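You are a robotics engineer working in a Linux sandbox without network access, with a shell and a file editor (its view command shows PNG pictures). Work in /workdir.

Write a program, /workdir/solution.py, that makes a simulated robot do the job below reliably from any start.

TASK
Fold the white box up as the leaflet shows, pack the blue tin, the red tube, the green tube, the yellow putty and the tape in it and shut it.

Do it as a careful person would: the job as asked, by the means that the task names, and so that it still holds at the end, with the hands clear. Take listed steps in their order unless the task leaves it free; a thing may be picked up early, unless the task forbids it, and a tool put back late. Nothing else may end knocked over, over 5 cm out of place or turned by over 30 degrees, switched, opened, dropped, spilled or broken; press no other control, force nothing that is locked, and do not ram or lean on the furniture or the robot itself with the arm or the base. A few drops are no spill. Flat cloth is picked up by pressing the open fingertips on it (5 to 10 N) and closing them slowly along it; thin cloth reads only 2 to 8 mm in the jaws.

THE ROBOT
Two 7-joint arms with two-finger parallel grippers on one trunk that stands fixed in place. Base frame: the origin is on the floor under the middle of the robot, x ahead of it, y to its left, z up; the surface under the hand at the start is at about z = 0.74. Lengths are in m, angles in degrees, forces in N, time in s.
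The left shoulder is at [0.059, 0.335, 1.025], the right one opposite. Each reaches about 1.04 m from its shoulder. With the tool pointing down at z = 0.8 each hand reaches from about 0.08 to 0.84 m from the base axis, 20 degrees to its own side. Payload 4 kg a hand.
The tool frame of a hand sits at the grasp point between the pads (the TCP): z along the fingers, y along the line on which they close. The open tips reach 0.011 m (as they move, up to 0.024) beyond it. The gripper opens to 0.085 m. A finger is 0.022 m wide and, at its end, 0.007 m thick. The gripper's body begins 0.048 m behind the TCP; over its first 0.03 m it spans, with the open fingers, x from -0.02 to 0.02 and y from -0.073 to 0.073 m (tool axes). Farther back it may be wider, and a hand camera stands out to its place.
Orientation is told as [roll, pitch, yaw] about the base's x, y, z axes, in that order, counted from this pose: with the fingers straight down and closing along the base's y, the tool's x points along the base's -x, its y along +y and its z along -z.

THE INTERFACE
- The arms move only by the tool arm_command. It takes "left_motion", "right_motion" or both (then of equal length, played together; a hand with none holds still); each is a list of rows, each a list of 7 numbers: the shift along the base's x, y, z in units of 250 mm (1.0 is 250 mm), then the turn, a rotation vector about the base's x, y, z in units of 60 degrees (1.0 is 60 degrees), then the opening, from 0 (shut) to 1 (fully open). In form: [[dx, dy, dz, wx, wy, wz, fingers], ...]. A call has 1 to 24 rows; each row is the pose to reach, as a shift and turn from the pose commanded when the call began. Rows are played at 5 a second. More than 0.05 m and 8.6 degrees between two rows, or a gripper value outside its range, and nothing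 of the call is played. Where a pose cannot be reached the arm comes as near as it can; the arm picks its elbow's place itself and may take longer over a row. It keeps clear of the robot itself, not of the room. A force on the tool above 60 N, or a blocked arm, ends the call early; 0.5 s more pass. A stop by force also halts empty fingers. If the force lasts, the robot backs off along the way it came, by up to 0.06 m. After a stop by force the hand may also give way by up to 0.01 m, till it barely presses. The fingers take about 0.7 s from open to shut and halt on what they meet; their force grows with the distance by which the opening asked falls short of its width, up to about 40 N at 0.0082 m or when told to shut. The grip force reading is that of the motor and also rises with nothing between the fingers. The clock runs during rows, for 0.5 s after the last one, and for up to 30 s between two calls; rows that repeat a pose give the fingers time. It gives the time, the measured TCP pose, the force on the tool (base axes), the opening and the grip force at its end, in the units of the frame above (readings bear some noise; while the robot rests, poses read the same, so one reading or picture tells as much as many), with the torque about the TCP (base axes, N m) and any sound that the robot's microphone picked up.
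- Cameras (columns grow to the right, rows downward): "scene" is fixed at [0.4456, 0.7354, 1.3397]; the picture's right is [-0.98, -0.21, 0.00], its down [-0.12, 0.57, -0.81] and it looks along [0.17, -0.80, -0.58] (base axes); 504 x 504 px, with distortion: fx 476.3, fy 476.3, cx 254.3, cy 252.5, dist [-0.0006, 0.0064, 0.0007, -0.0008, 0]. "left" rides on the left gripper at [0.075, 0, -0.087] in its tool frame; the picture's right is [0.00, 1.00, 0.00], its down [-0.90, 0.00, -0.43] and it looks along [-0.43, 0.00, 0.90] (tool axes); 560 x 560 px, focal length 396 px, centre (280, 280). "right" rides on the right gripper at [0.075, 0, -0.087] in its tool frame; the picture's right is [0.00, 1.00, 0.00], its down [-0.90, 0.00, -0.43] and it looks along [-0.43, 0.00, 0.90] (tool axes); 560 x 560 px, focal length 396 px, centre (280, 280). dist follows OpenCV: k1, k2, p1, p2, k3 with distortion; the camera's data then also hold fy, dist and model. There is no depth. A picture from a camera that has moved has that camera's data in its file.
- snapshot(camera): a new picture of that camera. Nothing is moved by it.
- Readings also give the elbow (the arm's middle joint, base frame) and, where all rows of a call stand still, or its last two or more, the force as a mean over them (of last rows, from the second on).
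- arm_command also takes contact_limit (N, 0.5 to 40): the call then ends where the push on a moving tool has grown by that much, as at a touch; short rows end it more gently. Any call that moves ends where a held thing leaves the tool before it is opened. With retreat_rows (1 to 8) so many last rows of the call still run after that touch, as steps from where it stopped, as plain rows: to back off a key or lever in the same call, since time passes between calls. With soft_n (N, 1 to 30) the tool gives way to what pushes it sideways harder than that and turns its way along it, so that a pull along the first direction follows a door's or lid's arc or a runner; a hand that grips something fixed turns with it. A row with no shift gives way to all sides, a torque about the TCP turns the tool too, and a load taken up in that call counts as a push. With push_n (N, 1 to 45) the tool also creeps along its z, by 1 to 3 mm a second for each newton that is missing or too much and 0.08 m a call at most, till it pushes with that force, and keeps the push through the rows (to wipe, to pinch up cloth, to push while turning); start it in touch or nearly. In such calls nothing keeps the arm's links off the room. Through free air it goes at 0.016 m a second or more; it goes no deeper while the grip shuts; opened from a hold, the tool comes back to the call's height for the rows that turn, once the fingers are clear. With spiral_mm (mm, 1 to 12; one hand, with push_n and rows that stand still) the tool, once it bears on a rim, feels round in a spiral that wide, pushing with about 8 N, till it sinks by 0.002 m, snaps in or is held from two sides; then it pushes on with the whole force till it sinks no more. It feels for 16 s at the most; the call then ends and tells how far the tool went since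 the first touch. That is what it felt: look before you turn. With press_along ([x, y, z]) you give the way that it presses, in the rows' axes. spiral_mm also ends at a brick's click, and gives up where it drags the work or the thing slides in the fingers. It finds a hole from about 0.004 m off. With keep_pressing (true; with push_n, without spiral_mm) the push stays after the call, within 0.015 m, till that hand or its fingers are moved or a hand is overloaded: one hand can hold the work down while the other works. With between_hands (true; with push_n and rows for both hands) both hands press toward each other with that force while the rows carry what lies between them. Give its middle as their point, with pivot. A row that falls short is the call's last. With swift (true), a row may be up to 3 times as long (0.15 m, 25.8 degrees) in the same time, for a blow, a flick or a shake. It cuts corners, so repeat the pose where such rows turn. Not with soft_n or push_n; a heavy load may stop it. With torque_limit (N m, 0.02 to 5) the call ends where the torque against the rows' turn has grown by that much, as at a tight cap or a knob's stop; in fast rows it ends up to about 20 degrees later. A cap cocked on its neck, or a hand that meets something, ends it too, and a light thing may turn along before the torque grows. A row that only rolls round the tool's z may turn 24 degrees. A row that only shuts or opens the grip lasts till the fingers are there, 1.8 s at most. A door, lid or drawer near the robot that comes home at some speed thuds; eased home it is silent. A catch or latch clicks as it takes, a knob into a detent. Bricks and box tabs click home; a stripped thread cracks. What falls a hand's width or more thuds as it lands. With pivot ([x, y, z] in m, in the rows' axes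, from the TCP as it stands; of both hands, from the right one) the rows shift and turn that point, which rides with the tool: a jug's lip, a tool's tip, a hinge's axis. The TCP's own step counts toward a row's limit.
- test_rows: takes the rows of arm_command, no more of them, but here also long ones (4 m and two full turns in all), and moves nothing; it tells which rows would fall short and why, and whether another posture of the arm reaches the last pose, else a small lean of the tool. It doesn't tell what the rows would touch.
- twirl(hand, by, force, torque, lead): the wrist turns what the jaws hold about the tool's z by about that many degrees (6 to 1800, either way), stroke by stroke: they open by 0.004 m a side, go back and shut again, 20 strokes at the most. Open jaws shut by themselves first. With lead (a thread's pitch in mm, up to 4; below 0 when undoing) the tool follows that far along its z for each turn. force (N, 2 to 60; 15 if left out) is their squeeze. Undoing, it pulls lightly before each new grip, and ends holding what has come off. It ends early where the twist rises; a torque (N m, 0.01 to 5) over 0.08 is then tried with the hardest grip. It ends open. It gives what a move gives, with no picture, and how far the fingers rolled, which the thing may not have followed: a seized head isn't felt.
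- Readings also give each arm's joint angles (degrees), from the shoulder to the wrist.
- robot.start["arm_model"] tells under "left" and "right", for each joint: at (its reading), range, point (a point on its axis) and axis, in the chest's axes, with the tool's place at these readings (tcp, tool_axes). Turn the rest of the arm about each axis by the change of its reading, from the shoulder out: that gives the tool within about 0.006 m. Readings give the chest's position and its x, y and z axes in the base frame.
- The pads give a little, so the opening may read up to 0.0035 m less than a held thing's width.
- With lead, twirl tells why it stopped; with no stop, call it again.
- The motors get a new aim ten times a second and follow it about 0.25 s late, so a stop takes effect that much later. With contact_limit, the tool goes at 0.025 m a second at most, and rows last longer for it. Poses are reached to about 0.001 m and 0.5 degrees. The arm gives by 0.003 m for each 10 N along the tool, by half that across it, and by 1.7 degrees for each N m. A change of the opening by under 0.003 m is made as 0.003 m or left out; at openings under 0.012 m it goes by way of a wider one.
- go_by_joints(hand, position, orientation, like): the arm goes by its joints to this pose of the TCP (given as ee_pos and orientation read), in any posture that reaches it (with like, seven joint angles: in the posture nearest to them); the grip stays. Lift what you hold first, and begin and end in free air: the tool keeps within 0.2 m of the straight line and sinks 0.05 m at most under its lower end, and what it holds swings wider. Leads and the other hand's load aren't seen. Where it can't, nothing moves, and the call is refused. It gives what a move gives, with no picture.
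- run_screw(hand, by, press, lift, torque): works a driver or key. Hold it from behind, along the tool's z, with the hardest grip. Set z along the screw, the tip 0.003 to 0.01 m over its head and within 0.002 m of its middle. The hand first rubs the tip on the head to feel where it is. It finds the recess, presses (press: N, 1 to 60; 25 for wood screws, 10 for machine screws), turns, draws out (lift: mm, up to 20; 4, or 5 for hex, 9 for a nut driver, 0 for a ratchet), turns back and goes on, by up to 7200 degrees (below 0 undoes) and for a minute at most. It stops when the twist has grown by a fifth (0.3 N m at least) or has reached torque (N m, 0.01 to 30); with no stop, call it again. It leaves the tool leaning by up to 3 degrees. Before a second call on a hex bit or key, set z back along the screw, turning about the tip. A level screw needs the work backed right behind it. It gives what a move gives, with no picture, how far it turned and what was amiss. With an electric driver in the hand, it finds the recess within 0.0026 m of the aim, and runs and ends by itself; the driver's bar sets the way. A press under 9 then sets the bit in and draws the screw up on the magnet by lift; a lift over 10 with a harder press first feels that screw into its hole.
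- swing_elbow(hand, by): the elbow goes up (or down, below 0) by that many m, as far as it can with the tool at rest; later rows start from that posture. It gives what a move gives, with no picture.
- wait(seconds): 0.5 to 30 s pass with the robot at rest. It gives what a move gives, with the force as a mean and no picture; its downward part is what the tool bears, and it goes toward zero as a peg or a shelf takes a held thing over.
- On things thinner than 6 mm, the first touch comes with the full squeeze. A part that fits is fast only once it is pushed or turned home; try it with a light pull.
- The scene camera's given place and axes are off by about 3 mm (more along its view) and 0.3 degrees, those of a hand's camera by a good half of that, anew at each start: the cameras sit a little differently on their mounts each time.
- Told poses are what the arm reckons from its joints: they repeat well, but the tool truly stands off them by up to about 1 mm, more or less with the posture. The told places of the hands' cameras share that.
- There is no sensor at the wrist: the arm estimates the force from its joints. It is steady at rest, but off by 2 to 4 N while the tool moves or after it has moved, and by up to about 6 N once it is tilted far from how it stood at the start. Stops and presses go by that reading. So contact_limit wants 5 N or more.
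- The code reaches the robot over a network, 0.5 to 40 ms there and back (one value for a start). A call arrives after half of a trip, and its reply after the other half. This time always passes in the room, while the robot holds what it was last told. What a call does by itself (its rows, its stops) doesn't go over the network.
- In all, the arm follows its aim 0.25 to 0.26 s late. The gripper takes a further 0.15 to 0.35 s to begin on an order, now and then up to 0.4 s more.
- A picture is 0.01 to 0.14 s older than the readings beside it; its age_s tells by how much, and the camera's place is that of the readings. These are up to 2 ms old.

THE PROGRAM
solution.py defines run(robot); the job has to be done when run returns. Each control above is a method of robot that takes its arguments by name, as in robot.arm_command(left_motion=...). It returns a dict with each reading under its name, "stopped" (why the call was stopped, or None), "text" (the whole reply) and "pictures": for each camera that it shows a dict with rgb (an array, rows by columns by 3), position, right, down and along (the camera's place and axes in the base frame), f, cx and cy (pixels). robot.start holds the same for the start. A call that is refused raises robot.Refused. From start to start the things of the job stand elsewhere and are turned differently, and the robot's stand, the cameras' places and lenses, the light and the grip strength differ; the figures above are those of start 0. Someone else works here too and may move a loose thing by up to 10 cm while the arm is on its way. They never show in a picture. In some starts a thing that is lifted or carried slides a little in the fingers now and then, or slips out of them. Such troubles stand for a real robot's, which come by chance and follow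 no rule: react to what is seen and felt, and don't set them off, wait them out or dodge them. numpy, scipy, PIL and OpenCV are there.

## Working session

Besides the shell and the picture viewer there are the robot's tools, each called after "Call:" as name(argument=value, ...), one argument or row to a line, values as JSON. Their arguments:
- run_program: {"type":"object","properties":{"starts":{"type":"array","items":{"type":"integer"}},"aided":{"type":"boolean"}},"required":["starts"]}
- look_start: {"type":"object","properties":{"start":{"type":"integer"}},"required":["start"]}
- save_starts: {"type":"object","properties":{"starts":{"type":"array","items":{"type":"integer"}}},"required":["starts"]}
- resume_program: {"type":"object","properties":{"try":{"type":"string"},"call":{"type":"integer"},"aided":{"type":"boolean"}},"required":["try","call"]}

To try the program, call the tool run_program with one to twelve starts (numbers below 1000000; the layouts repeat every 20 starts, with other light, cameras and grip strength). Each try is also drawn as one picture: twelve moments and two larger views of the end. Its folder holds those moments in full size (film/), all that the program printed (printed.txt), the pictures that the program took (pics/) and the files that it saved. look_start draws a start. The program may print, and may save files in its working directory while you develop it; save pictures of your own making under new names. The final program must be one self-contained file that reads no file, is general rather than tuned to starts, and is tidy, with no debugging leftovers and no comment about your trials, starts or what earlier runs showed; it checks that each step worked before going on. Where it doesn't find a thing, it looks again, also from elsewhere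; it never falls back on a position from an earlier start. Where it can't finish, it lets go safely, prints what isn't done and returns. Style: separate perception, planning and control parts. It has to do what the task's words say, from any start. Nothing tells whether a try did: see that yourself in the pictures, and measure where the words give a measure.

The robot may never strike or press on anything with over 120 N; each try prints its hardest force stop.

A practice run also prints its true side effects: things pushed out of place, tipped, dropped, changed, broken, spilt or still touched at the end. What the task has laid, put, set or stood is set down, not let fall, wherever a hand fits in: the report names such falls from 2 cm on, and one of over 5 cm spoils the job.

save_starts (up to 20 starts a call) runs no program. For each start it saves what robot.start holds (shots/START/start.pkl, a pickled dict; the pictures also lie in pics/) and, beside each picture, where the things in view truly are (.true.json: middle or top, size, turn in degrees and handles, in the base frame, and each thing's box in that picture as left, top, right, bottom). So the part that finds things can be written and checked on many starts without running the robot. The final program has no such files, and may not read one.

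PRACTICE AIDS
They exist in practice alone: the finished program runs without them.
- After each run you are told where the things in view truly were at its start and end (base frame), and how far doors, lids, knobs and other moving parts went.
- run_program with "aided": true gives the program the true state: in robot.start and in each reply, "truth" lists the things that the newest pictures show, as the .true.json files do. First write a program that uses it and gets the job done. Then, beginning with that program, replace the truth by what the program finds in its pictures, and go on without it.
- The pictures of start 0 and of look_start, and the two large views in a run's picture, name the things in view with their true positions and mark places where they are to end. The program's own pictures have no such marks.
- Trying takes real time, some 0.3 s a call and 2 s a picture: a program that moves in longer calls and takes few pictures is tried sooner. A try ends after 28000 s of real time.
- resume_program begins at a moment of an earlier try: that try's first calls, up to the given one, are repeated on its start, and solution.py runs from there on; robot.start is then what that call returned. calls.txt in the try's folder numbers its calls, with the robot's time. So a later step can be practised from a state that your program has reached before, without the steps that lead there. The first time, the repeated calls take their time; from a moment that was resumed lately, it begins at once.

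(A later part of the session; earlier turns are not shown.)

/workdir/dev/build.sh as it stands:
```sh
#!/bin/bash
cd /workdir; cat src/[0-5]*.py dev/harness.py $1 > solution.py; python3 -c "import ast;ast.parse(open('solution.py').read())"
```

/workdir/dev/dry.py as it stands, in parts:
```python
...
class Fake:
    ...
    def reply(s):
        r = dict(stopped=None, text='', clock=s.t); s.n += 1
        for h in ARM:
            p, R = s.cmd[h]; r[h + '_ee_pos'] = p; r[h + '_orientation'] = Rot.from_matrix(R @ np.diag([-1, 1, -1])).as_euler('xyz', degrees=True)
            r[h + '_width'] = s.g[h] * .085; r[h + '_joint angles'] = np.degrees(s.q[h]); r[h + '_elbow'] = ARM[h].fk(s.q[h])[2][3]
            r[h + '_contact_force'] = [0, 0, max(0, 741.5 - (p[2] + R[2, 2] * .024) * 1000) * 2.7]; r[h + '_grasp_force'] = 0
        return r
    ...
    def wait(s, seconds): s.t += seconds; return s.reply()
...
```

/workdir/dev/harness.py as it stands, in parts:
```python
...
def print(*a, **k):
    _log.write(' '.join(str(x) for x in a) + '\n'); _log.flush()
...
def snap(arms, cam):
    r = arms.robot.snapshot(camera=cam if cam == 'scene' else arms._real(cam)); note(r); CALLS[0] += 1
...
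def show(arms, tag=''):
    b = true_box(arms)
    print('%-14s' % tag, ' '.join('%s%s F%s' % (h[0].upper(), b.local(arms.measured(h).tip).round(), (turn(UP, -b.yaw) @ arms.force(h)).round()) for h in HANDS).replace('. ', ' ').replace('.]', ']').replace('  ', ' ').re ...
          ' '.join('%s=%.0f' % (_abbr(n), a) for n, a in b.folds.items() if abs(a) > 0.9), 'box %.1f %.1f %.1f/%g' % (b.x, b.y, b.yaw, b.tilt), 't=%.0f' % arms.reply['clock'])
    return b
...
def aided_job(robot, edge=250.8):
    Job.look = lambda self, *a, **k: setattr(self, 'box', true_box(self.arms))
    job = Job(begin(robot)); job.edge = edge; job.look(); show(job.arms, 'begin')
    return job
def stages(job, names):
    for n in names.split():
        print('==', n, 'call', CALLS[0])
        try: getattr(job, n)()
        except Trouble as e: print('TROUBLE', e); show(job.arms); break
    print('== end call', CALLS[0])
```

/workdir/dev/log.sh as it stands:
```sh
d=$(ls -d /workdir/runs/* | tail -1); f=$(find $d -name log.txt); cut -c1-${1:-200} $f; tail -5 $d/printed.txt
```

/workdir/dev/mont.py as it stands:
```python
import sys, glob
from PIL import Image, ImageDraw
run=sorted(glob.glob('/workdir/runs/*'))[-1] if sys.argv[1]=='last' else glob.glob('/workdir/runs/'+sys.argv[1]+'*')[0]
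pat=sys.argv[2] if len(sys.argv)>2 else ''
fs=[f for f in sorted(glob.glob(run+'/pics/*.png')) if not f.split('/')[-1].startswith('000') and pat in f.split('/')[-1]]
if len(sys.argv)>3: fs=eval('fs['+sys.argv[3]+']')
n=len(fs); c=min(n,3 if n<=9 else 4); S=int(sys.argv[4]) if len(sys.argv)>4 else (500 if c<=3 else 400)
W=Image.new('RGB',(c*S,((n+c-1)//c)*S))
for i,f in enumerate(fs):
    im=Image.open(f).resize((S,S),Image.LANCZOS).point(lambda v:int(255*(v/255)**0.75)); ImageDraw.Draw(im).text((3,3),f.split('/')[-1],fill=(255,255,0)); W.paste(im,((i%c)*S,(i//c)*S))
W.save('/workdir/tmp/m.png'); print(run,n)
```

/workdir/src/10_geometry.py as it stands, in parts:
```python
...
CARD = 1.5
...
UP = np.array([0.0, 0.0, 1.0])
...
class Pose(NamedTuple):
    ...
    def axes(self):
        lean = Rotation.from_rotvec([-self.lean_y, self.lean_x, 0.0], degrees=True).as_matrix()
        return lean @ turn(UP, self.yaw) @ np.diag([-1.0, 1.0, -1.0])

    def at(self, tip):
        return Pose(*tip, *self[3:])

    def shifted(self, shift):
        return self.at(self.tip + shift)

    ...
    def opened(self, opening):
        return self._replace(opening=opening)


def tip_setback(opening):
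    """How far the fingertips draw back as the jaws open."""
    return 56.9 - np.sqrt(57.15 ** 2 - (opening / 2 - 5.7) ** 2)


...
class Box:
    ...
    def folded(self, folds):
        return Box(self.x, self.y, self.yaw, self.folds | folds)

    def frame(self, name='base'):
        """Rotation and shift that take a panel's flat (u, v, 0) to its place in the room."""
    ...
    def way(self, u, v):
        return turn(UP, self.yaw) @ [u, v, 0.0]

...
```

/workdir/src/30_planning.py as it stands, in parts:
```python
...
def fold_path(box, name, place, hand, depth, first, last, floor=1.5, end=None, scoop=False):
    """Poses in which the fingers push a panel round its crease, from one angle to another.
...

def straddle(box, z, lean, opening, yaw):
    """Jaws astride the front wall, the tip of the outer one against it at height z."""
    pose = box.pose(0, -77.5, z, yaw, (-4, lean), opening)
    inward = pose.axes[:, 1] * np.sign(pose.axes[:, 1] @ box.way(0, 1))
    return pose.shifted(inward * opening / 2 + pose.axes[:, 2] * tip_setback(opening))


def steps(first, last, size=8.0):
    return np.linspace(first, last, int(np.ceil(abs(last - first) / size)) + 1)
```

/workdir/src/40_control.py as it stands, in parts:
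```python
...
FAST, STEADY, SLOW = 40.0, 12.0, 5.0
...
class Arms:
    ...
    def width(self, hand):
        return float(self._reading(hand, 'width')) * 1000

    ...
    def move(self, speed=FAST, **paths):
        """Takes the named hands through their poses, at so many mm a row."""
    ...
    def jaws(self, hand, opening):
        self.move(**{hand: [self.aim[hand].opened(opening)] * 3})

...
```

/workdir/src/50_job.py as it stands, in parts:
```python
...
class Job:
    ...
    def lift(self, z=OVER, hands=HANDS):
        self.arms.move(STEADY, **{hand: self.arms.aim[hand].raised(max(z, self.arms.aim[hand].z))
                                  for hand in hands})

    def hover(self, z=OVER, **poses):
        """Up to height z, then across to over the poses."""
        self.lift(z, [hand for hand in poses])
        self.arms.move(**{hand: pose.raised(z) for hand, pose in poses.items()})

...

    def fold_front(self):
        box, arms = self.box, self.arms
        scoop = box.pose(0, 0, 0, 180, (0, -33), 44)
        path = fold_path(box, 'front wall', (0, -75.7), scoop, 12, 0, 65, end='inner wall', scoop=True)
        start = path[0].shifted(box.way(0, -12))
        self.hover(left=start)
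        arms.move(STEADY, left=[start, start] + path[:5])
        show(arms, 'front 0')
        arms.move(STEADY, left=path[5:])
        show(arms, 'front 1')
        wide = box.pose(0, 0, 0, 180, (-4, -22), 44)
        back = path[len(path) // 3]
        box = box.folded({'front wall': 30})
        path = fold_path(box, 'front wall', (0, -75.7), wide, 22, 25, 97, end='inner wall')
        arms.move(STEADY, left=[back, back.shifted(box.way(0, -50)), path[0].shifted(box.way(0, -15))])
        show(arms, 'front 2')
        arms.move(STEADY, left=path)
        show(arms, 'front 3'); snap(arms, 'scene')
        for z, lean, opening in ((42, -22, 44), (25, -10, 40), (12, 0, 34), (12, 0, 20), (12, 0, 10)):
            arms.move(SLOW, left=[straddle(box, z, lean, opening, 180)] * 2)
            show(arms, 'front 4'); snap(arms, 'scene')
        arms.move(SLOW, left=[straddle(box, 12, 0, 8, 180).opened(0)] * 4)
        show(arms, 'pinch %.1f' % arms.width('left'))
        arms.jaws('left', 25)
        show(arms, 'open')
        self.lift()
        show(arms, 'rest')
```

View /workdir/tmp/m.png

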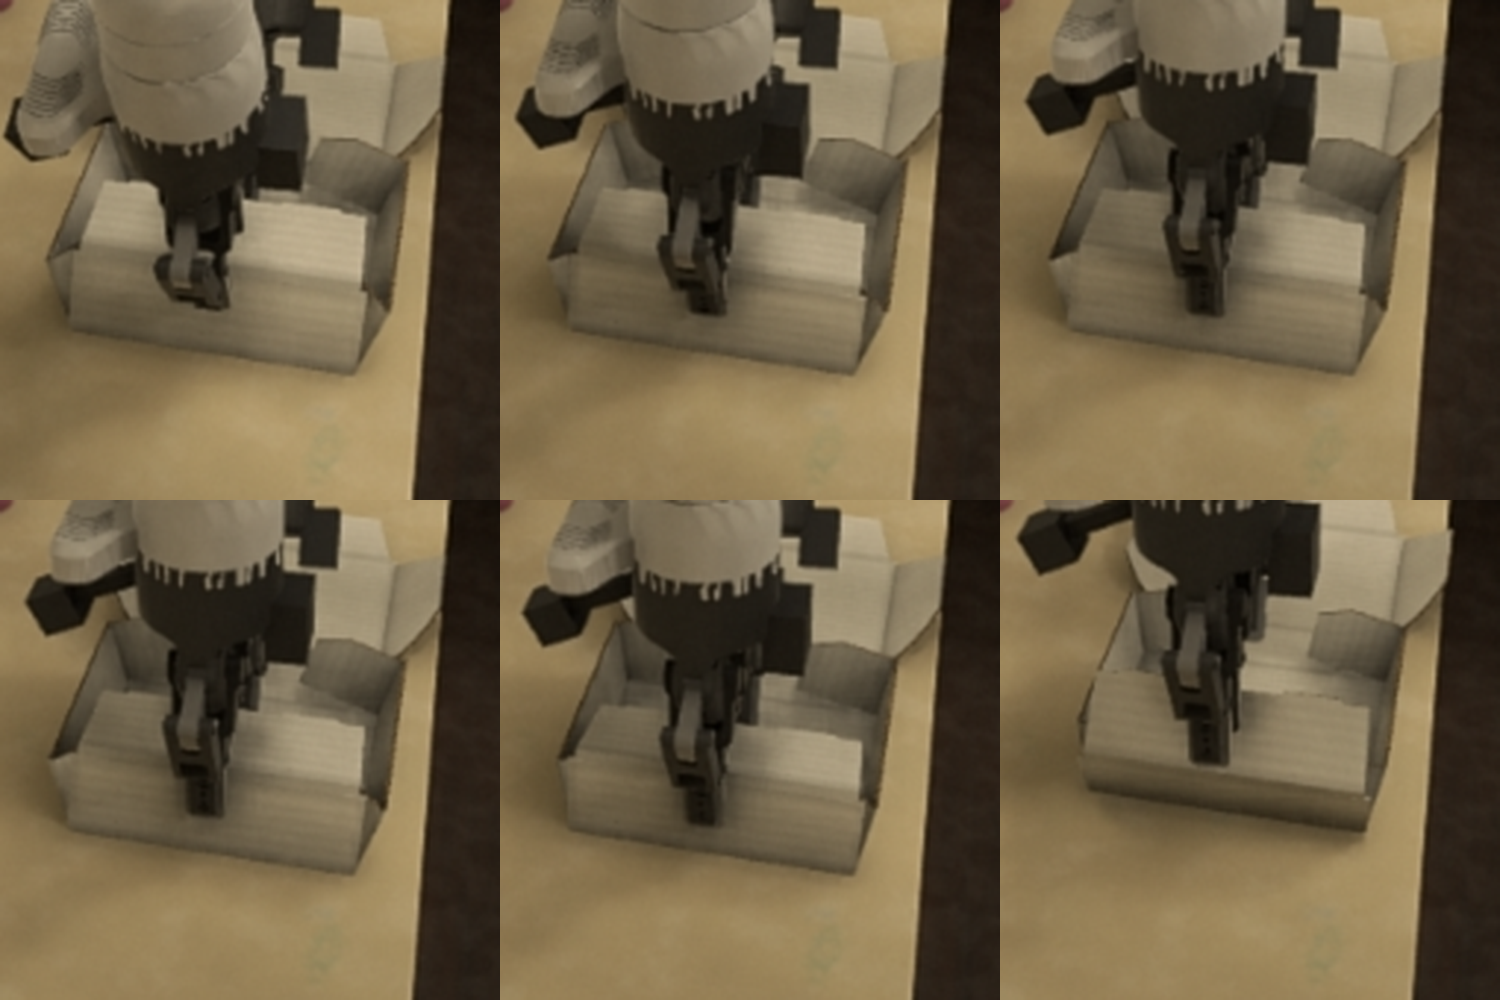

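```bash
cd /workdir && python3 - <<'E'
import re
s=open('src/30_planning.py').read()
i=s.index('def straddle'); j=s.index('def steps')
s=s[:i]+'''def pad_at(pose, side, point):
    """The pose moved so that the pad's tip of the finger on that side is at the point."""
    across = pose.axes[:, 1] * np.sign(pose.axes[:, 1] @ side)
    return pose.at(point - across * pose.opening / 2 + pose.axes[:, 2] * tip_setback(pose.opening))


def inner_wall_point(box, front, bend, depth):
    """A point on the inner wall's outer face, with the front wall up and the rest bent over."""
    top = np.interp(bend, (20, 45, 180), (2, 10, 90))
    box = box.folded({'front wall': front, 'wall top': top, 'inner wall': bend - top})
    return box.point(0, -178 + depth, 'inner wall') - box.frame('inner wall')[0] @ UP * CARD / 2


def roll_path(box, stations, depth):
    """The outer finger rolls the front wall's top over.  Stations: front, bend, lean, opening."""
    return [pad_at(box.pose(0, 0, 0, 180, (0, lean), opening), box.way(0, -1),
                   inner_wall_point(box, front, bend, depth))
            for front, bend, lean, opening in between(stations)]


def tuck_path(box, stations, depth):
    """The outer finger backs the front wall while the other one presses the inner wall down."""
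    poses = []
    for front, bend, lean in between(stations):
        pose = box.pose(0, 0, 0, 180, (-4, lean))
        point = inner_wall_point(box, front, bend, depth)
        inward = pose.axes[:, 1] * np.sign(pose.axes[:, 1] @ box.way(0, 1))
        wall = [box.folded({'front wall': front}).point(0, v, 'front wall') for v in (-95, -124)]
        opening = max((point - spot) @ inward for spot in wall) + CARD / 2
        poses.append(pad_at(pose.opened(opening), inward, point))
    return poses


def between(stations, size=8.0):
    """The rows of a table with rows put in between, so that no value jumps by more than size."""
    rows = [np.array(stations[0], float)]
    for station in stations[1:]:
        count = int(np.ceil(np.abs(station - rows[-1]).max() / size))
        rows += list(np.linspace(rows[-1], station, count + 1)[1:])
    return rows


'''+s[j:]
open('src/30_planning.py','w').write(s)
s=open('src/50_job.py').read()
i=s.index('    def fold_front')
s=s[:i]+'''    def fold_front(self):
        box, arms = self.box, self.arms
        scoop = box.pose(0, 0, 0, 180, (0, -33), 44)
        path = fold_path(box, 'front wall', (0, -75.7), scoop, 14, 0, 40, end='inner wall', scoop=True)
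        start = path[0].shifted(box.way(0, -12))
        self.hover(left=start)
        arms.move(STEADY, left=[start, start] + path)
        show(arms, 'front 0')
        stations = [(30, 40, -33, 40), (60, 45, -33, 30), (80, 50, -30, 24), (80, 70, -25, 24), (80, 100, -20, 24), (82, 130, -15, 24), (84, 155, -10, 24)]
        for k in range(len(stations) - 1):
            arms.move(STEADY, left=roll_path(box, stations[k:k + 2], 11))
            show(arms, 'roll %d %d' % stations[k + 1][:2])
        snap(arms, 'scene')
        arms.wait(5)
        arms.move(STEADY, left=roll_path(box, [stations[-1], (70, 100, -15, 24), (55, 70, -20, 24)], 11))
        self.lift(115, ['left'])
        show(arms, 'rest')

    def tuck_front(self):
        box, arms = self.box, self.arms
        stations = [(50, 70, -25), (75, 80, -15), (88, 95, -5), (90, 130, 0), (90, 160, 0), (90, 178, 0)]
        start = tuck_path(box, stations[:1], 12)[0]
        print(np.array(start))
        self.hover(115, left=start)
        for k in range(len(stations) - 1):
            path = tuck_path(box, stations[k:k + 2], 12)
            arms.move(STEADY, left=path + path[-1:])
            show(arms, 'tuck %d %d w%.0f/%.1f' % (*stations[k + 1][:2], path[-1].opening, arms.width('left')))
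        snap(arms, 'scene')
        arms.jaws('left', 0)
        show(arms, 'pinch %.1f' % arms.width('left'))
        arms.jaws('left', 25)
        show(arms, 'open')
        self.lift(hands=['left'])
        show(arms, 'rest')
'''
open('src/50_job.py','w').write(s)
E
cat > dev/e2.py <<'E'
def run(robot):
    job = aided_job(robot)
    stages(job, 'look fold_front')
    snap(job.arms, 'scene')
E
dev/build.sh dev/e2.py; sed -n 168,176p runs/023_start9/calls.txt | cut -c1-150; cat dev/drystub.py; cat dev/dry.py
```

```text
168 378.8 s arm_command
169 379.6 s arm_command
170 381.5 s arm_command
171 382.2 s arm_command
172 384.0 s arm_command
173 385.5 s arm_command
174 386.2 s arm_command
175 387.8 s arm_command
176 390.7 s arm_command
DRY_STAGES = ['slide_to_edge', 'loosen_wing', 'loosen_far', 'loosen_flap', 'loosen_inner', 'fold_sides', 'fold_ears', 'fold_front']
def dry_job(f, edge):
    Job.look = lambda self, *a, **k: self.box
    job = Job(Arms(f)); job.edge = edge; job.box = Box(edge + 200, 60, 180)
    return job
"""offline dry run: python3 dev/dry.py [edges]"""
import sys, os, glob, pickle; sys.path.insert(0, '/workdir/dev')
import numpy as np
from kin import ARM, target, Rot
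os.chdir('/workdir/tmp')
G = {}
exec(''.join(open(f).read() for f in sorted(glob.glob('/workdir/src/[0-5]*.py'))) + open('/workdir/dev/harness.py').read(), G)
def seg(p, q): return np.linspace(p, q, 12)
class Fake:
    def __init__(s):
        st = pickle.load(open('/workdir/shots/9/start.pkl', 'rb'))
        s.q = {h: np.radians(st[h + '_joint angles']) for h in ARM}; s.g = {h: 1.0 for h in ARM}; s.t = 0; s.n = 0
        s.cmd = {h: ARM[h].fk(s.q[h])[:2] for h in ARM}; s.reset(); s.start = s.reply()
    def reset(s): s.m = dict(err=0, mast=999, arms=999, hands=999, j4=0, j6=0, j7=0, xmax=0, low=999, sing=99)
    def reply(s):
        r = dict(stopped=None, text='', clock=s.t); s.n += 1
        for h in ARM:
            p, R = s.cmd[h]; r[h + '_ee_pos'] = p; r[h + '_orientation'] = Rot.from_matrix(R @ np.diag([-1, 1, -1])).as_euler('xyz', degrees=True)
            r[h + '_width'] = s.g[h] * .085; r[h + '_joint angles'] = np.degrees(s.q[h]); r[h + '_elbow'] = ARM[h].fk(s.q[h])[2][3]
            r[h + '_contact_force'] = [0, 0, max(0, 741.5 - (p[2] + R[2, 2] * .024) * 1000) * 2.7]; r[h + '_grasp_force'] = 0
        return r
    def check(s):
        L = {}; H = {}; m = s.m
        for h in ARM:
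            x, R, P, A = ARM[h].fk(s.q[h]); L[h] = np.vstack([seg(P[1], P[3]), seg(P[3], P[5])]) * 1000
            m['mast'] = min(m['mast'], np.hypot(L[h][:, 0] + 80, L[h][:, 1]).min() - 70)
            q = np.degrees(s.q[h]); m['j4'] = max(m['j4'], q[3]); m['j6'] = max(m['j6'], abs(q[5])); m['j7'] = max(m['j7'], abs(q[6])); m['sing'] = min(m['sing'], abs(q[5]))
            class P_: opening = s.g[h] * 85; axes = R; tip = x * 1000 + R[:, 2] * 24 - [0, 0, 740]
            H[h] = G['hand_points'](P_); body = H[h][:len(G['_BODY'])]
            m['xmax'] = max(m['xmax'], (H[h][:, 0] - 0.35 * H[h][:, 2])[H[h][:, 2] < 290].max() if (H[h][:, 2] < 290).any() else 0); m['low'] = min(m['low'], body[:, 2].min())
        d = np.linalg.norm(L['left'][:, None] - L['right'], axis=2).min() - 100
        for h, o in (('left', 'right'), ('right', 'left')): d = min(d, G['cKDTree'](H[h] + [0, 0, 740]).query(L[o])[0].min() - 50)
        m['arms'] = min(m['arms'], d); m['hands'] = min(m['hands'], G['cKDTree'](H['left']).query(H['right'])[0].min())
    def arm_command(s, **k):
        rows = {h: k[h + '_motion'] for h in ARM if h + '_motion' in k}; base = dict(s.cmd)
        for i in range(len(next(iter(rows.values())))):
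            for h in rows:
                r = np.array(rows[h][i]); new = (base[h][0] + r[:3] * .25, Rot.from_rotvec(r[3:6] * 60, degrees=True).as_matrix() @ base[h][1]); s.g[h] = r[6]
                assert np.linalg.norm(new[0] - s.cmd[h][0]) < .05 and Rot.from_matrix(new[1] @ s.cmd[h][1].T).magnitude() < np.radians(8.6)
                s.cmd[h] = new; s.q[h], e = ARM[h].ik(s.q[h], *new, it=10); s.m['err'] = max(s.m['err'], e)
            s.check(); s.t += .2
        s.t += .5
        return s.reply()
    def wait(s, seconds): s.t += seconds; return s.reply()
    def swing_elbow(s, hand, by):
        A = ARM[hand]; z0 = A.fk(s.q[hand])[2][3][2]
        for _ in range(150):
            x, r, P, X = A.fk(s.q[hand]); J = np.vstack([np.cross(X, x - P).T, X.T]); n = np.linalg.svd(J)[2][-1]
            c = [A.ik(s.q[hand] + d * n * .03, *s.cmd[hand]) for d in (-1, 1)]; z = [A.fk(q)[2][3][2] * np.sign(by) - (e > .3) for q, e in c]
            if max(z) <= P[3][2] * np.sign(by) or abs(P[3][2] - z0) >= abs(by): break
            s.q[hand] = c[int(np.argmax(z))][0]; s.check()
        s.t += 2
        return s.reply()
if __name__ == '__main__':
    import builtins
    G['print'] = lambda *a, **k: None; G['show'] = lambda *a: None; G['snap'] = lambda *a: None
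    G['Arms']._play = G['_play0']
    exec(open('/workdir/dev/drystub.py').read(), G)
    res = {}
    for edge in [float(x) for x in sys.argv[1].split(',')] if len(sys.argv) > 1 else (238, 320, 425):
        f = Fake(); job = G['dry_job'](f, edge)
        for st in G['DRY_STAGES']:
            f.reset(); getattr(job, st)(); f.m['xmax'] -= edge; res.setdefault(st, []).append(dict(f.m))
        builtins.print('edge', edge, 'time %.0f calls %d' % (f.t, f.n))
    for st, ms in res.items():
        builtins.print('%-16s' % st, ' '.join('%s %s' % (k, '/'.join('%.0f' % m[k] for m in ms)) for k in ms[0]))
```

Call:
resume_program(
  try="023_start9",
  call=173,
  aided=true,
)

```text
start 9: the program ran to its end; ended at 412 s after 14 calls; force stops 0; side effects: kit box is still touched; picture: runs/024_start9/film.png
truly, at the start (base frame, m): white box middle [0.435, 0.039, 0.741], turned -179.0 degrees; blue tin middle [0.528, 0.34, 0.749], turned 142.0 degrees; white box inside top [0.435, 0.037, 0.742], turned -179.0 degrees; red tube middle [0.368, 0.287, 0.748], turned 13.0 degrees; green tube middle [0.438, -0.324, 0.748], turned 13.0 degrees; yellow putty middle [0.602, -0.139, 0.748], turned 39.0 degrees; tape middle [0.603, -0.275, 0.749], turned 103.0 degrees; white box left lid wing middle [0.535, -0.158, 0.741], turned to 0.0 degrees (shut 90.0, open 0.0); white box lid middle [0.439, -0.157, 0.741], turned to 0.0 degrees (shut 90.0, open 0.0); white box lid flap middle [0.441, -0.248, 0.741], turned to 0.0 degrees (shut 90.0, open 0.0); white box left back ear middle [0.542, -0.059, 0.741], turned to 0.0 degrees (shut 90.0, open 0.0); white box inner wall middle [0.432, 0.192, 0.741], turned to -0.0 degrees (shut 90.0, open 0.0);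 white box back wall middle [0.437, -0.061, 0.741], turned to -0.0 degrees (shut 90.0, open 0.0); white box left front ear middle [0.539, 0.142, 0.741], turned to -0.0 degrees (shut 90.0, open 0.0); white box wall top middle [0.433, 0.166, 0.741], turned to -0.0 degrees (shut 90.0, open 0.0); white box front wall middle [0.433, 0.139, 0.741], turned to -0.0 degrees (shut 90.0, open 0.0)
truly, at the end (base frame, m): white box middle [0.365, 0.017, 0.741], turned 179.0 degrees; blue tin middle [0.528, 0.34, 0.749], turned 142.0 degrees; white box inside top [0.365, 0.015, 0.742], turned 179.0 degrees; red tube middle [0.368, 0.287, 0.748], turned 13.0 degrees; yellow putty middle [0.602, -0.139, 0.748], turned 39.0 degrees; tape middle [0.603, -0.275, 0.749], turned 103.0 degrees; white box back wall middle [0.363, -0.083, 0.741], turned to 0.4 degrees (shut 90.0, open 0.0); white box left back ear middle [0.421, -0.061, 0.768], turned to 82.5 degrees (shut 90.0, open 0.0); white box right back ear middle [0.306, -0.058, 0.768], turned to 84.1 degrees (shut 90.0, open 0.0); white box inner wall middle [0.366, 0.115, 0.804], turned to 62.3 degrees (shut 90.0, open 0.0); white box left side middle [0.448, 0.015, 0.765], turned to 84.0 degrees (shut 90.0, open 0.0); white box right side middle [0.281, 0.018, 0.765], turned to 84.1 degrees (shut 90.0, open 0.0); white box wall top middle [0.367, 0.125, 0.781], turned to 6.5 degrees (shut 90.0, open 0.0); white box front wall middle [0.366, 0.108, 0.76], turned to 50.2 degrees (shut 90.0, open 0.0); white box right front ear middle [0.311, 0.093, 0.768], turned to 84.2 degrees (shut 90.0, open 0.0); white box left front ear middle [0.421, 0.092, 0.768], turned to 82.9 degrees (shut 90.0, open 0.0)
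truly, parts that move: white box left lid wing turns from 90 (shut) to 0 (open) degrees: 0 at the start, 0 to 0 on the way, 0 at the end; white box lid turns from 90 (shut) to 0 (open) degrees: 0 at the start, 0 to 0 on the way, 0 at the end; white box lid flap turns from 90 (shut) to 0 (open) degrees: 0 at the start, 0 to 0 on the way, 0 at the end; white box left back ear turns from 90 (shut) to 0 (open) degrees: 0 at the start, 0 to 82.5 on the way, 82.5 at the end; white box inner wall turns from 90 (shut) to 0 (open) degrees: -0 at the start, -0 to 108.8 on the way, 62.3 at the end; white box back wall turns from 90 (shut) to 0 (open) degrees: -0 at the start, -0 to 0.4 on the way, 0.4 at the end; white box left front ear turns from 90 (shut) to 0 (open) degrees: -0 at the start, -0 to 97.6 on the way, 82.9 at the end; white box wall top turns from 90 (shut) to 0 (open) degrees: -0 at the start, -1.1 to 18.9 on the way, 6.5 at the end
```

```bash
cd /workdir && dev/log.sh 260
```

```text
begin          L[ 51 -101 75] F[-1 -0 -1] R[ 0 30 3] F[ 6 7 41] TOP=-1 INNER=15 NS=82 NFE=84 NBE=84 FS=82 FBE=82 box 364.0 15.7 178.9/0 t=386
== look call 0
== fold_front call 0
front 0        L[ -0 -126 64] F[ 1 -2 -1] R[ 0 30 3] F[ 6 6 41] FRONT=21 TOP=8 INNER=31 NS=82 NFE=84 NBE=84 FS=82 FFE=83 FBE=82 box 364.2 16.0 178.9/0 t=392
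roll 60 45     L[ -1 -80 92] F[ 1 -2 1] R[ 1 30 3] F[ 6 6 40] FRONT=59 TOP=11 INNER=35 NS=82 NFE=84 NBE=84 FS=82 FFE=83 FBE=82 box 364.3 16.1 179.0/0 t=394
roll 80 50     L[ 0 -50 89] F[-1 -0 1] R[ 1 30 3] F[ 6 6 41] FRONT=85 TOP=8 INNER=31 NS=81 NFE=84 NBE=84 FS=81 FFE=89 FBE=82 box 364.5 16.1 178.9/0 t=396
roll 80 70     L[ -0 -40 79] F[ 1 -1 3] R[ 1 30 3] F[ 6 6 40] FRONT=91 TOP=12 INNER=38 NS=81 NFE=94 NBE=84 FS=81 FFE=94 FBE=82 box 364.5 16.1 178.9/0 t=397
roll 80 100    L[ -0 -32 60] F[ 1 -1 7] R[ 1 30 3] F[ 6 6 41] FRONT=92 TOP=19 INNER=74 NS=81 NFE=97 NBE=84 FS=81 FFE=98 FBE=82 box 364.5 16.1 178.9/0 t=399
roll 82 130    L[ -1 -33 38] F[-2 2 4] R[ 1 30 3] F[ 6 6 40] FRONT=89 TOP=16 INNER=96 NS=81 NFE=89 NBE=84 FS=82 FFE=89 FBE=82 box 364.6 16.2 179.0/0 t=401
roll 84 155    L[ -1 -40 26] F[-0 4 12] R[ 1 30 3] F[ 5 6 40] FRONT=89 TOP=17 INNER=102 NS=81 NFE=89 NBE=84 FS=83 FFE=89 FBE=82 box 364.6 16.2 178.9/0 t=402
rest           L[ 0 -72 115] F[ 1 0 -1] R[ 1 30 3] F[ 5 5 40] FRONT=50 TOP=6 INNER=62 NS=84 NFE=84 NBE=84 FS=84 FFE=83 FBE=82 box 364.6 16.5 179.0/0 t=412
== end call 12
```

```bash
cd /workdir && sed -n 174,190p runs/024_start9/calls.txt | cut -c1-100; cat > dev/e3.py <<'E'
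def run(robot):
    job = aided_job(robot)
    for c in ('left', 'right', 'scene'): snap(job.arms, c)
    print(job.arms.reply['text'][:1500])
E
dev/build.sh dev/e3.py
```

```text
174 386.2 s arm_command
175 387.8 s arm_command
176 392.4 s arm_command
177 394.0 s arm_command
178 395.8 s arm_command
179 397.1 s arm_command
180 398.7 s arm_command
181 400.9 s arm_command
182 402.4 s arm_command
183 402.5 s snapshot
184 408.0 s wait
185 410.9 s arm_command
186 412.1 s arm_command
187 412.1 s snapshot
```

Call:
resume_program(
  try="024_start9",
  call=182,
  aided=true,
)

```text
start 9: the program ran to its end; ended at 403 s after 3 calls; force stops 0; side effects: kit box is still touched; kit box roll is still touched; kit box inner is still touched; picture: runs/025_start9/film.png
truly, at the start (base frame, m): white box middle [0.435, 0.039, 0.741], turned -179.0 degrees; blue tin middle [0.528, 0.34, 0.749], turned 142.0 degrees; white box inside top [0.435, 0.037, 0.742], turned -179.0 degrees; red tube middle [0.368, 0.287, 0.748], turned 13.0 degrees; green tube middle [0.438, -0.324, 0.748], turned 13.0 degrees; yellow putty middle [0.602, -0.139, 0.748], turned 39.0 degrees; tape middle [0.603, -0.275, 0.749], turned 103.0 degrees; white box left lid wing middle [0.535, -0.158, 0.741], turned to 0.0 degrees (shut 90.0, open 0.0); white box lid middle [0.439, -0.157, 0.741], turned to 0.0 degrees (shut 90.0, open 0.0); white box lid flap middle [0.441, -0.248, 0.741], turned to 0.0 degrees (shut 90.0, open 0.0); white box left back ear middle [0.542, -0.059, 0.741], turned to 0.0 degrees (shut 90.0, open 0.0); white box inner wall middle [0.432, 0.192, 0.741], turned to -0.0 degrees (shut 90.0, open 0.0); white box back wall middle [0.437, -0.061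, 0.741], turned to -0.0 degrees (shut 90.0, open 0.0); white box left front ear middle [0.539, 0.142, 0.741], turned to -0.0 degrees (shut 90.0, open 0.0); white box wall top middle [0.433, 0.166, 0.741], turned to -0.0 degrees (shut 90.0, open 0.0); white box front wall middle [0.433, 0.139, 0.741], turned to -0.0 degrees (shut 90.0, open 0.0)
truly, at the end (base frame, m): white box middle [0.364, 0.016, 0.741], turned 179.0 degrees; blue tin middle [0.528, 0.34, 0.749], turned 142.0 degrees; white box inside top [0.364, 0.015, 0.742], turned 179.0 degrees; red tube middle [0.368, 0.287, 0.748], turned 13.0 degrees; yellow putty middle [0.602, -0.139, 0.748], turned 39.0 degrees; tape middle [0.603, -0.275, 0.749], turned 103.0 degrees; white box inner wall middle [0.365, 0.07, 0.784], turned to 102.5 degrees (shut 90.0, open 0.0); white box wall top middle [0.366, 0.092, 0.793], turned to 17.0 degrees (shut 90.0, open 0.0); white box front wall middle [0.366, 0.092, 0.766], turned to 89.1 degrees (shut 90.0, open 0.0); white box back wall middle [0.363, -0.084, 0.741], turned to 0.3 degrees (shut 90.0, open 0.0); white box left front ear middle [0.421, 0.088, 0.769], turned to 89.4 degrees (shut 90.0, open 0.0); white box left back ear middle [0.421, -0.061, 0.768], turned to 82.5 degrees (shut 90.0, open 0.0); white box right front ear middle [0.311, 0.09, 0.769], turned to 89.4 degrees (shut 90.0, open 0.0); white box right back ear middle [0.305, -0.058, 0.768], turned to 84.1 degrees (shut 90.0, open 0.0); white box left side middle [0.449, 0.015, 0.765], turned to 83.1 degrees (shut 90.0, open 0.0); white box right side middle [0.28, 0.018, 0.765], turned to 83.1 degrees (shut 90.0, open 0.0)
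truly, parts that move: white box left lid wing turns from 90 (shut) to 0 (open) degrees: 0 at the start, 0 to 0 on the way, 0 at the end; white box lid turns from 90 (shut) to 0 (open) degrees: 0 at the start, 0 to 0 on the way, 0 at the end; white box lid flap turns from 90 (shut) to 0 (open) degrees: 0 at the start, 0 to 0 on the way, 0 at the end; white box left back ear turns from 90 (shut) to 0 (open) degrees: 0 at the start, 0 to 82.5 on the way, 82.5 at the end; white box inner wall turns from 90 (shut) to 0 (open) degrees: -0 at the start, -0 to 102.5 on the way, 102.5 at the end; white box back wall turns from 90 (shut) to 0 (open) degrees: -0 at the start, -0 to 0.3 on the way, 0.3 at the end; white box left front ear turns from 90 (shut) to 0 (open) degrees: -0 at the start, -0 to 97.6 on the way, 89.4 at the end; white box wall top turns from 90 (shut) to 0 (open) degrees: -0 at the start, -1.1 to 18.9 on the way, 17 at the end
```

```bash
cd /workdir && dev/log.sh 260 | head -12; python3 dev/mont.py last "" "-3:" 600
```

```text
begin          L[ -1 -40 27] F[-0 4 12] R[ 1 30 3] F[ 5 6 40] FRONT=89 TOP=17 INNER=102 NFE=89 NBE=84 FS=83 FFE=89 FBE=82 box 364.8 16.1 179.0/0 t=402
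clock: 402.4
left_ee_pos: [0.3668, 0.0606, 0.7903]
left_orientation: [10.2, 0.2, 178.8]
left_contact_force: [0.4, -3.8, 12.3]
left_torque: [0.22, 0.14, 0.06]
left_width: 0.0273
left_grasp_force: 2.7
left_joint angles: [24.9, 34.7, -13.4, 119.2, -2.1, 20.8, -32.4]
left_elbow: [0.2781, 0.2352, 1.3717]
right_ee_pos: [0.3651, -0.027, 0.7626]
right_orientation: [-33.4, -4.4, -179.7]
/workdir/runs/025_start9 3
```

View /workdir/tmp/m.png

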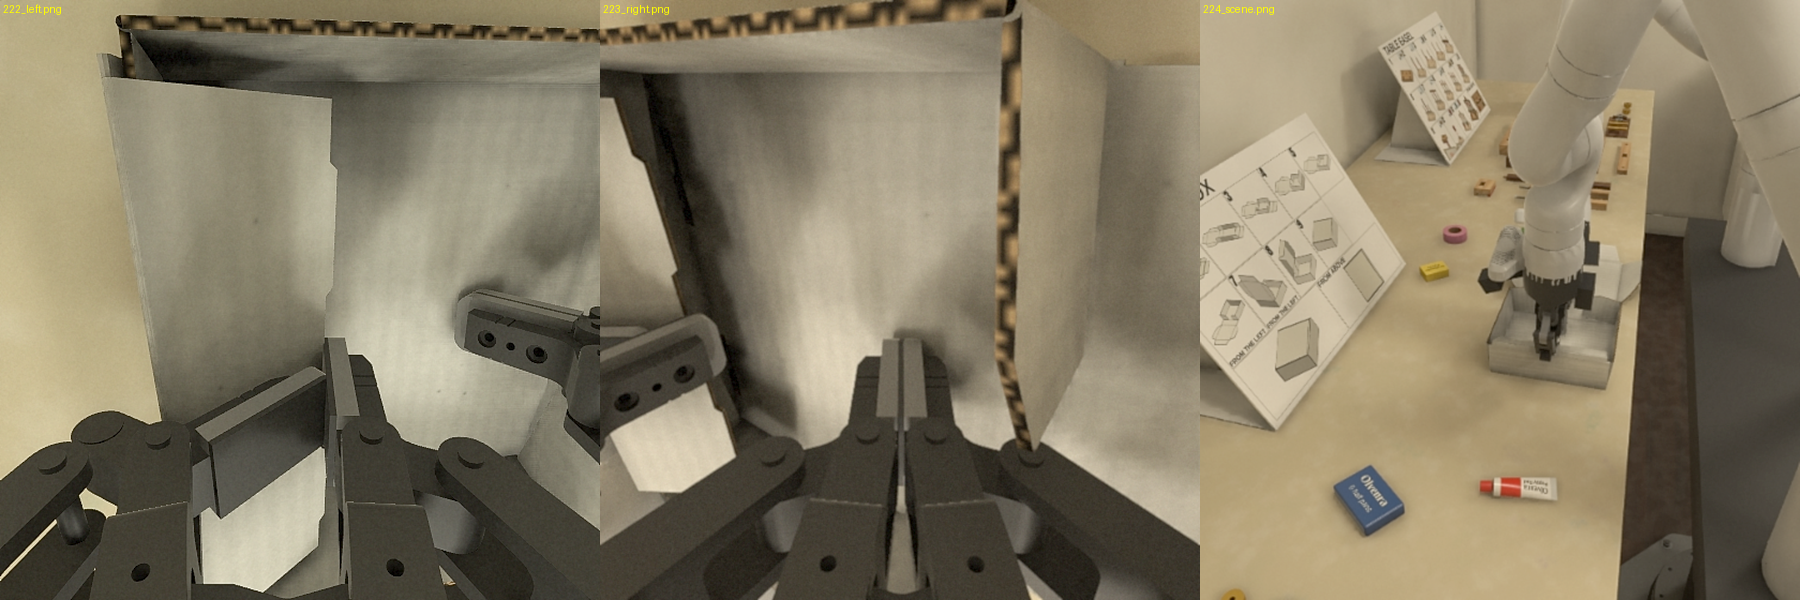

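```bash
cd /workdir && python3 - <<'E'
s=open('src/30_planning.py').read()
s=s.replace("top = np.interp(bend, (20, 45, 180), (2, 10, 90))","top = np.interp(bend, (20, 45, 95, 155, 180), (2, 10, 18, 20, 50))")
open('src/30_planning.py','w').write(s)
s=open('src/50_job.py').read()
s=s.replace("(80, 70, -25, 24), (80, 100, -20, 24), (82, 130, -15, 24), (84, 155, -10, 24)]","(80, 70, -25, 20), (82, 95, -20, 0), (84, 120, -10, 0), (84, 140, 0, 0), (84, 155, 5, 0)]")
s=s.replace("[stations[-1], (70, 100, -15, 24), (55, 70, -20, 24)]","[stations[-1], (80, 120, -10, 0), (70, 100, -15, 0), (55, 80, -20, 0)]")
s=s.replace("stations = [(50, 70, -25), (75, 80, -15), (88, 95, -5), (90, 130, 0), (90, 160, 0), (90, 178, 0)]","stations = [(50, 85, -25), (75, 90, -15), (88, 100, -5), (90, 130, 0), (90, 160, 0), (90, 178, 0)]")
open('src/50_job.py','w').write(s)
E
cat > dev/e2.py <<'E'
def run(robot):
    job = aided_job(robot)
    stages(job, 'look fold_front tuck_front')
    snap(job.arms, 'scene')
E
sed -i "s/        snap(arms, 'scene')\n        arms.jaws/XX/" src/50_job.py; python3 - <<'E'
s=open('/workdir/src/50_job.py').read()
s=s.replace("""        snap(arms, 'scene')
        arms.jaws('left', 0)
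        show(arms, 'pinch %.1f' % arms.width('left'))""","""        snap(arms, 'left')
        arms.jaws('left', 0)
        show(arms, 'pinch %.1f' % arms.width('left')); snap(arms, 'left'); snap(arms, 'right')""")
open('/workdir/src/50_job.py','w').write(s)
E
dev/build.sh dev/e2.py; sed -i "s/'fold_front'\]/'fold_front', 'tuck_front']/" dev/drystub.py; python3 dev/dry.py 250 | tail -2
```

```text
fold_front       err 0 mast 267 arms 154 hands 23 j4 137 j6 34 j7 50 xmax 178 low 31 sing 0
tuck_front       err 0 mast 286 arms 177 hands 32 j4 129 j6 41 j7 41 xmax 178 low 31 sing 0
```

Call:
resume_program(
  try="023_start9",
  call=173,
  aided=true,
)

```text
start 9: the program ran to its end; ended at 433 s after 29 calls; force stops 0; side effects: kit box is still touched; picture: runs/026_start9/film.png
truly, at the start (base frame, m): white box middle [0.435, 0.039, 0.741], turned -179.0 degrees; blue tin middle [0.528, 0.34, 0.749], turned 142.0 degrees; white box inside top [0.435, 0.037, 0.742], turned -179.0 degrees; red tube middle [0.368, 0.287, 0.748], turned 13.0 degrees; green tube middle [0.438, -0.324, 0.748], turned 13.0 degrees; yellow putty middle [0.602, -0.139, 0.748], turned 39.0 degrees; tape middle [0.603, -0.275, 0.749], turned 103.0 degrees; white box left lid wing middle [0.535, -0.158, 0.741], turned to 0.0 degrees (shut 90.0, open 0.0); white box lid middle [0.439, -0.157, 0.741], turned to 0.0 degrees (shut 90.0, open 0.0); white box lid flap middle [0.441, -0.248, 0.741], turned to 0.0 degrees (shut 90.0, open 0.0); white box left back ear middle [0.542, -0.059, 0.741], turned to 0.0 degrees (shut 90.0, open 0.0); white box inner wall middle [0.432, 0.192, 0.741], turned to -0.0 degrees (shut 90.0, open 0.0); white box back wall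 middle [0.437, -0.061, 0.741], turned to -0.0 degrees (shut 90.0, open 0.0); white box left front ear middle [0.539, 0.142, 0.741], turned to -0.0 degrees (shut 90.0, open 0.0); white box wall top middle [0.433, 0.166, 0.741], turned to -0.0 degrees (shut 90.0, open 0.0); white box front wall middle [0.433, 0.139, 0.741], turned to -0.0 degrees (shut 90.0, open 0.0)
truly, at the end (base frame, m): white box middle [0.365, 0.018, 0.741], turned 179.0 degrees; blue tin middle [0.528, 0.34, 0.749], turned 142.0 degrees; white box inside top [0.365, 0.016, 0.742], turned 179.0 degrees; red tube middle [0.368, 0.287, 0.748], turned 13.0 degrees; yellow putty middle [0.602, -0.139, 0.748], turned 39.0 degrees; tape middle [0.603, -0.275, 0.749], turned 103.0 degrees; white box inner wall middle [0.366, 0.103, 0.796], turned to 71.5 degrees (shut 90.0, open 0.0); white box back wall middle [0.363, -0.082, 0.741], turned to 0.0 degrees (shut 90.0, open 0.0); white box left back ear middle [0.42, -0.059, 0.767], turned to 82.4 degrees (shut 90.0, open 0.0); white box wall top middle [0.366, 0.124, 0.782], turned to 30.2 degrees (shut 90.0, open 0.0); white box right back ear middle [0.307, -0.057, 0.767], turned to 84.0 degrees (shut 90.0, open 0.0); white box front wall middle [0.366, 0.108, 0.76], turned to 51.4 degrees (shut 90.0, open 0.0); white box left front ear middle [0.42, 0.092, 0.767], turned to 84.6 degrees (shut 90.0, open 0.0); white box right front ear middle [0.312, 0.094, 0.768], turned to 84.2 degrees (shut 90.0, open 0.0); white box left side middle [0.448, 0.016, 0.766], turned to 86.2 degrees (shut 90.0, open 0.0); white box right side middle [0.282, 0.019, 0.766], turned to 85.6 degrees (shut 90.0, open 0.0)
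truly, parts that move: white box left lid wing turns from 90 (shut) to 0 (open) degrees: 0 at the start, 0 to 0 on the way, 0 at the end; white box lid turns from 90 (shut) to 0 (open) degrees: 0 at the start, 0 to 0 on the way, 0 at the end; white box lid flap turns from 90 (shut) to 0 (open) degrees: 0 at the start, 0 to 0 on the way, 0 at the end; white box left back ear turns from 90 (shut) to 0 (open) degrees: 0 at the start, 0 to 82.5 on the way, 82.4 at the end; white box inner wall turns from 90 (shut) to 0 (open) degrees: -0 at the start, -0 to 122.8 on the way, 71.5 at the end; white box back wall turns from 90 (shut) to 0 (open) degrees: -0 at the start, -0 to 0.3 on the way, 0 at the end; white box left front ear turns from 90 (shut) to 0 (open) degrees: -0 at the start, -0 to 98.8 on the way, 84.6 at the end; white box wall top turns from 90 (shut) to 0 (open) degrees: -0 at the start, -1.1 to 56.8 on the way, 30.2 at the end
```

```bash
cd /workdir && dev/log.sh 260; python3 dev/mont.py last "" "-5:" 500
```

```text
begin          L[ 51 -101 75] F[-1 -0 -1] R[ 0 30 3] F[ 6 7 41] TOP=-1 INNER=15 NS=82 NFE=84 NBE=84 FS=82 FBE=82 box 364.0 15.7 178.9/0 t=386
== look call 0
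== fold_front call 0
front 0        L[ -0 -126 64] F[ 1 -2 -1] R[ 0 30 3] F[ 6 7 41] FRONT=20 TOP=9 INNER=32 NS=82 NFE=84 NBE=84 FS=82 FFE=83 FBE=82 box 364.2 15.9 178.9/0 t=392
roll 60 45     L[ -0 -80 92] F[-0 -2 2] R[ 1 30 3] F[ 6 6 40] FRONT=58 TOP=11 INNER=37 NS=82 NFE=84 NBE=84 FS=82 FFE=83 FBE=82 box 364.3 16.1 179.0/0 t=394
roll 80 50     L[ 0 -50 89] F[ 1 -0 1] R[ 1 30 3] F[ 6 6 41] FRONT=87 TOP=7 INNER=29 NS=81 NFE=84 NBE=84 FS=81 FFE=89 FBE=82 box 364.5 16.1 178.9/0 t=396
roll 80 70     L[ 0 -43 78] F[-0 -2 3] R[ 1 30 3] F[ 6 6 40] FRONT=92 TOP=12 INNER=36 NS=81 NFE=98 NBE=84 FS=81 FFE=99 FBE=82 box 364.5 16.1 178.9/0 t=398
   !! stopped in row 5 (left hand): the held thing left the tool; the commanded pose is now the measured one
roll 82 95     L[ -0 -44 57] F[-2 0 5] R[ 1 30 4] F[1 1 6] FRONT=91 TOP=20 INNER=69 NS=81 NFE=93 NBE=84 FS=81 FFE=93 FBE=82 box 364.5 16.1 178.9/0 t=401
roll 84 120    L[ -1 -45 48] F[ 2 -2 19] R[ 1 30 4] F[1 1 5] FRONT=91 TOP=15 INNER=93 NS=81 NFE=91 NBE=84 FS=82 FFE=92 FBE=82 box 364.5 16.0 179.0/0 t=402
roll 84 140    L[ -1 -46 41] F[ 2 3 26] R[ 1 30 4] F[1 1 5] FRONT=91 TOP=19 INNER=102 NS=81 NFE=91 NBE=84 FS=83 FFE=91 FBE=82 box 364.6 16.1 178.9/0 t=404
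roll 84 155    L[ -1 -48 36] F[ 3 10 28] R[ 1 30 4] F[1 0 5] FRONT=89 TOP=26 INNER=107 NS=81 NFE=89 NBE=84 FS=84 FFE=89 FBE=82 box 364.7 16.2 178.9/0 t=405
rest           L[ 0 -78 114] F[-0 -1 -1] R[ 0 31 4] F[ 1 -2 5] FRONT=50 TOP=25 INNER=67 NS=86 NFE=84 NBE=84 FS=86 FFE=84 FBE=82 box 364.5 17.6 179.0/0 t=415
== tuck_front call 14
[365.6 115.2  61.1 178.9   4.5  24.9  34.4]
tuck 75 90 w38/38.3 L[ 1 -71 58] F[ 1 -3 4] R[ 0 31 4] F[ 1 -2 5] FRONT=70 TOP=27 INNER=70 NS=84 NFE=86 NBE=84 FS=85 FFE=87 FBE=82 box 364.6 17.5 179.0/0 t=419
tuck 88 100 w40/38.1 L[ -0 -58 47] F[ 0 -1 1] R[ 0 31 4] F[ 1 -2 5] FRONT=89 TOP=29 INNER=74 NS=84 NFE=90 NBE=84 FS=85 FFE=89 FBE=82 box 364.6 17.4 179.0/0 t=421
tuck 90 130 w31/29.7 L[ 0 -61 32] F[-1 -4 5] R[ 0 30 4] F[ 1 -2 6] FRONT=91 TOP=31 INNER=102 NS=85 NFE=92 NBE=84 FS=85 FFE=92 FBE=82 box 364.6 17.2 179.1/0 t=423
tuck 90 160 w16/17.5 L[ 0 -68 25] F[ 1 -4 14] R[ 0 31 4] F[ 1 -2 5] FRONT=90 TOP=45 INNER=114 NS=87 NFE=90 NBE=84 FS=87 FFE=90 FBE=82 box 364.7 17.2 179.0/0 t=425
tuck 90 178 w7/8.9 L[ -0 -72 18] F[-0 0 7] R[ 0 30 4] F[ 1 -1 6] FRONT=90 TOP=54 INNER=123 NS=88 NFE=90 NBE=84 FS=88 FFE=90 FBE=82 box 364.7 17.0 179.0/0 t=427
pinch 7.6      L[ -0 -72 17] F[-2 -0 4] R[ 0 30 3] F[ 1 -1 6] FRONT=90 TOP=57 INNER=123 NS=88 NFE=90 NBE=84 FS=88 FFE=90 FBE=82 box 364.7 17.0 179.0/0 t=430
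open           L[ 1 -71 16] F[ 0 2 -1] R[ 0 31 3] F[ 1 -1 6] FRONT=89 TOP=47 INNER=115 NS=88 NFE=90 NBE=84 FS=88 FFE=90 FBE=82 box 364.7 17.0 179.0/0 t=432
rest           L[ 1 -72 74] F[ 1 -1 -1] R[ 0 31 3] F[ 1 -2 5] FRONT=51 TOP=30 INNER=72 NS=86 NFE=84 NBE=84 FS=86 FFE=85 FBE=82 box 364.6 17.6 179.1/0 t=433
== end call 27
/workdir/runs/026_start9 5
```

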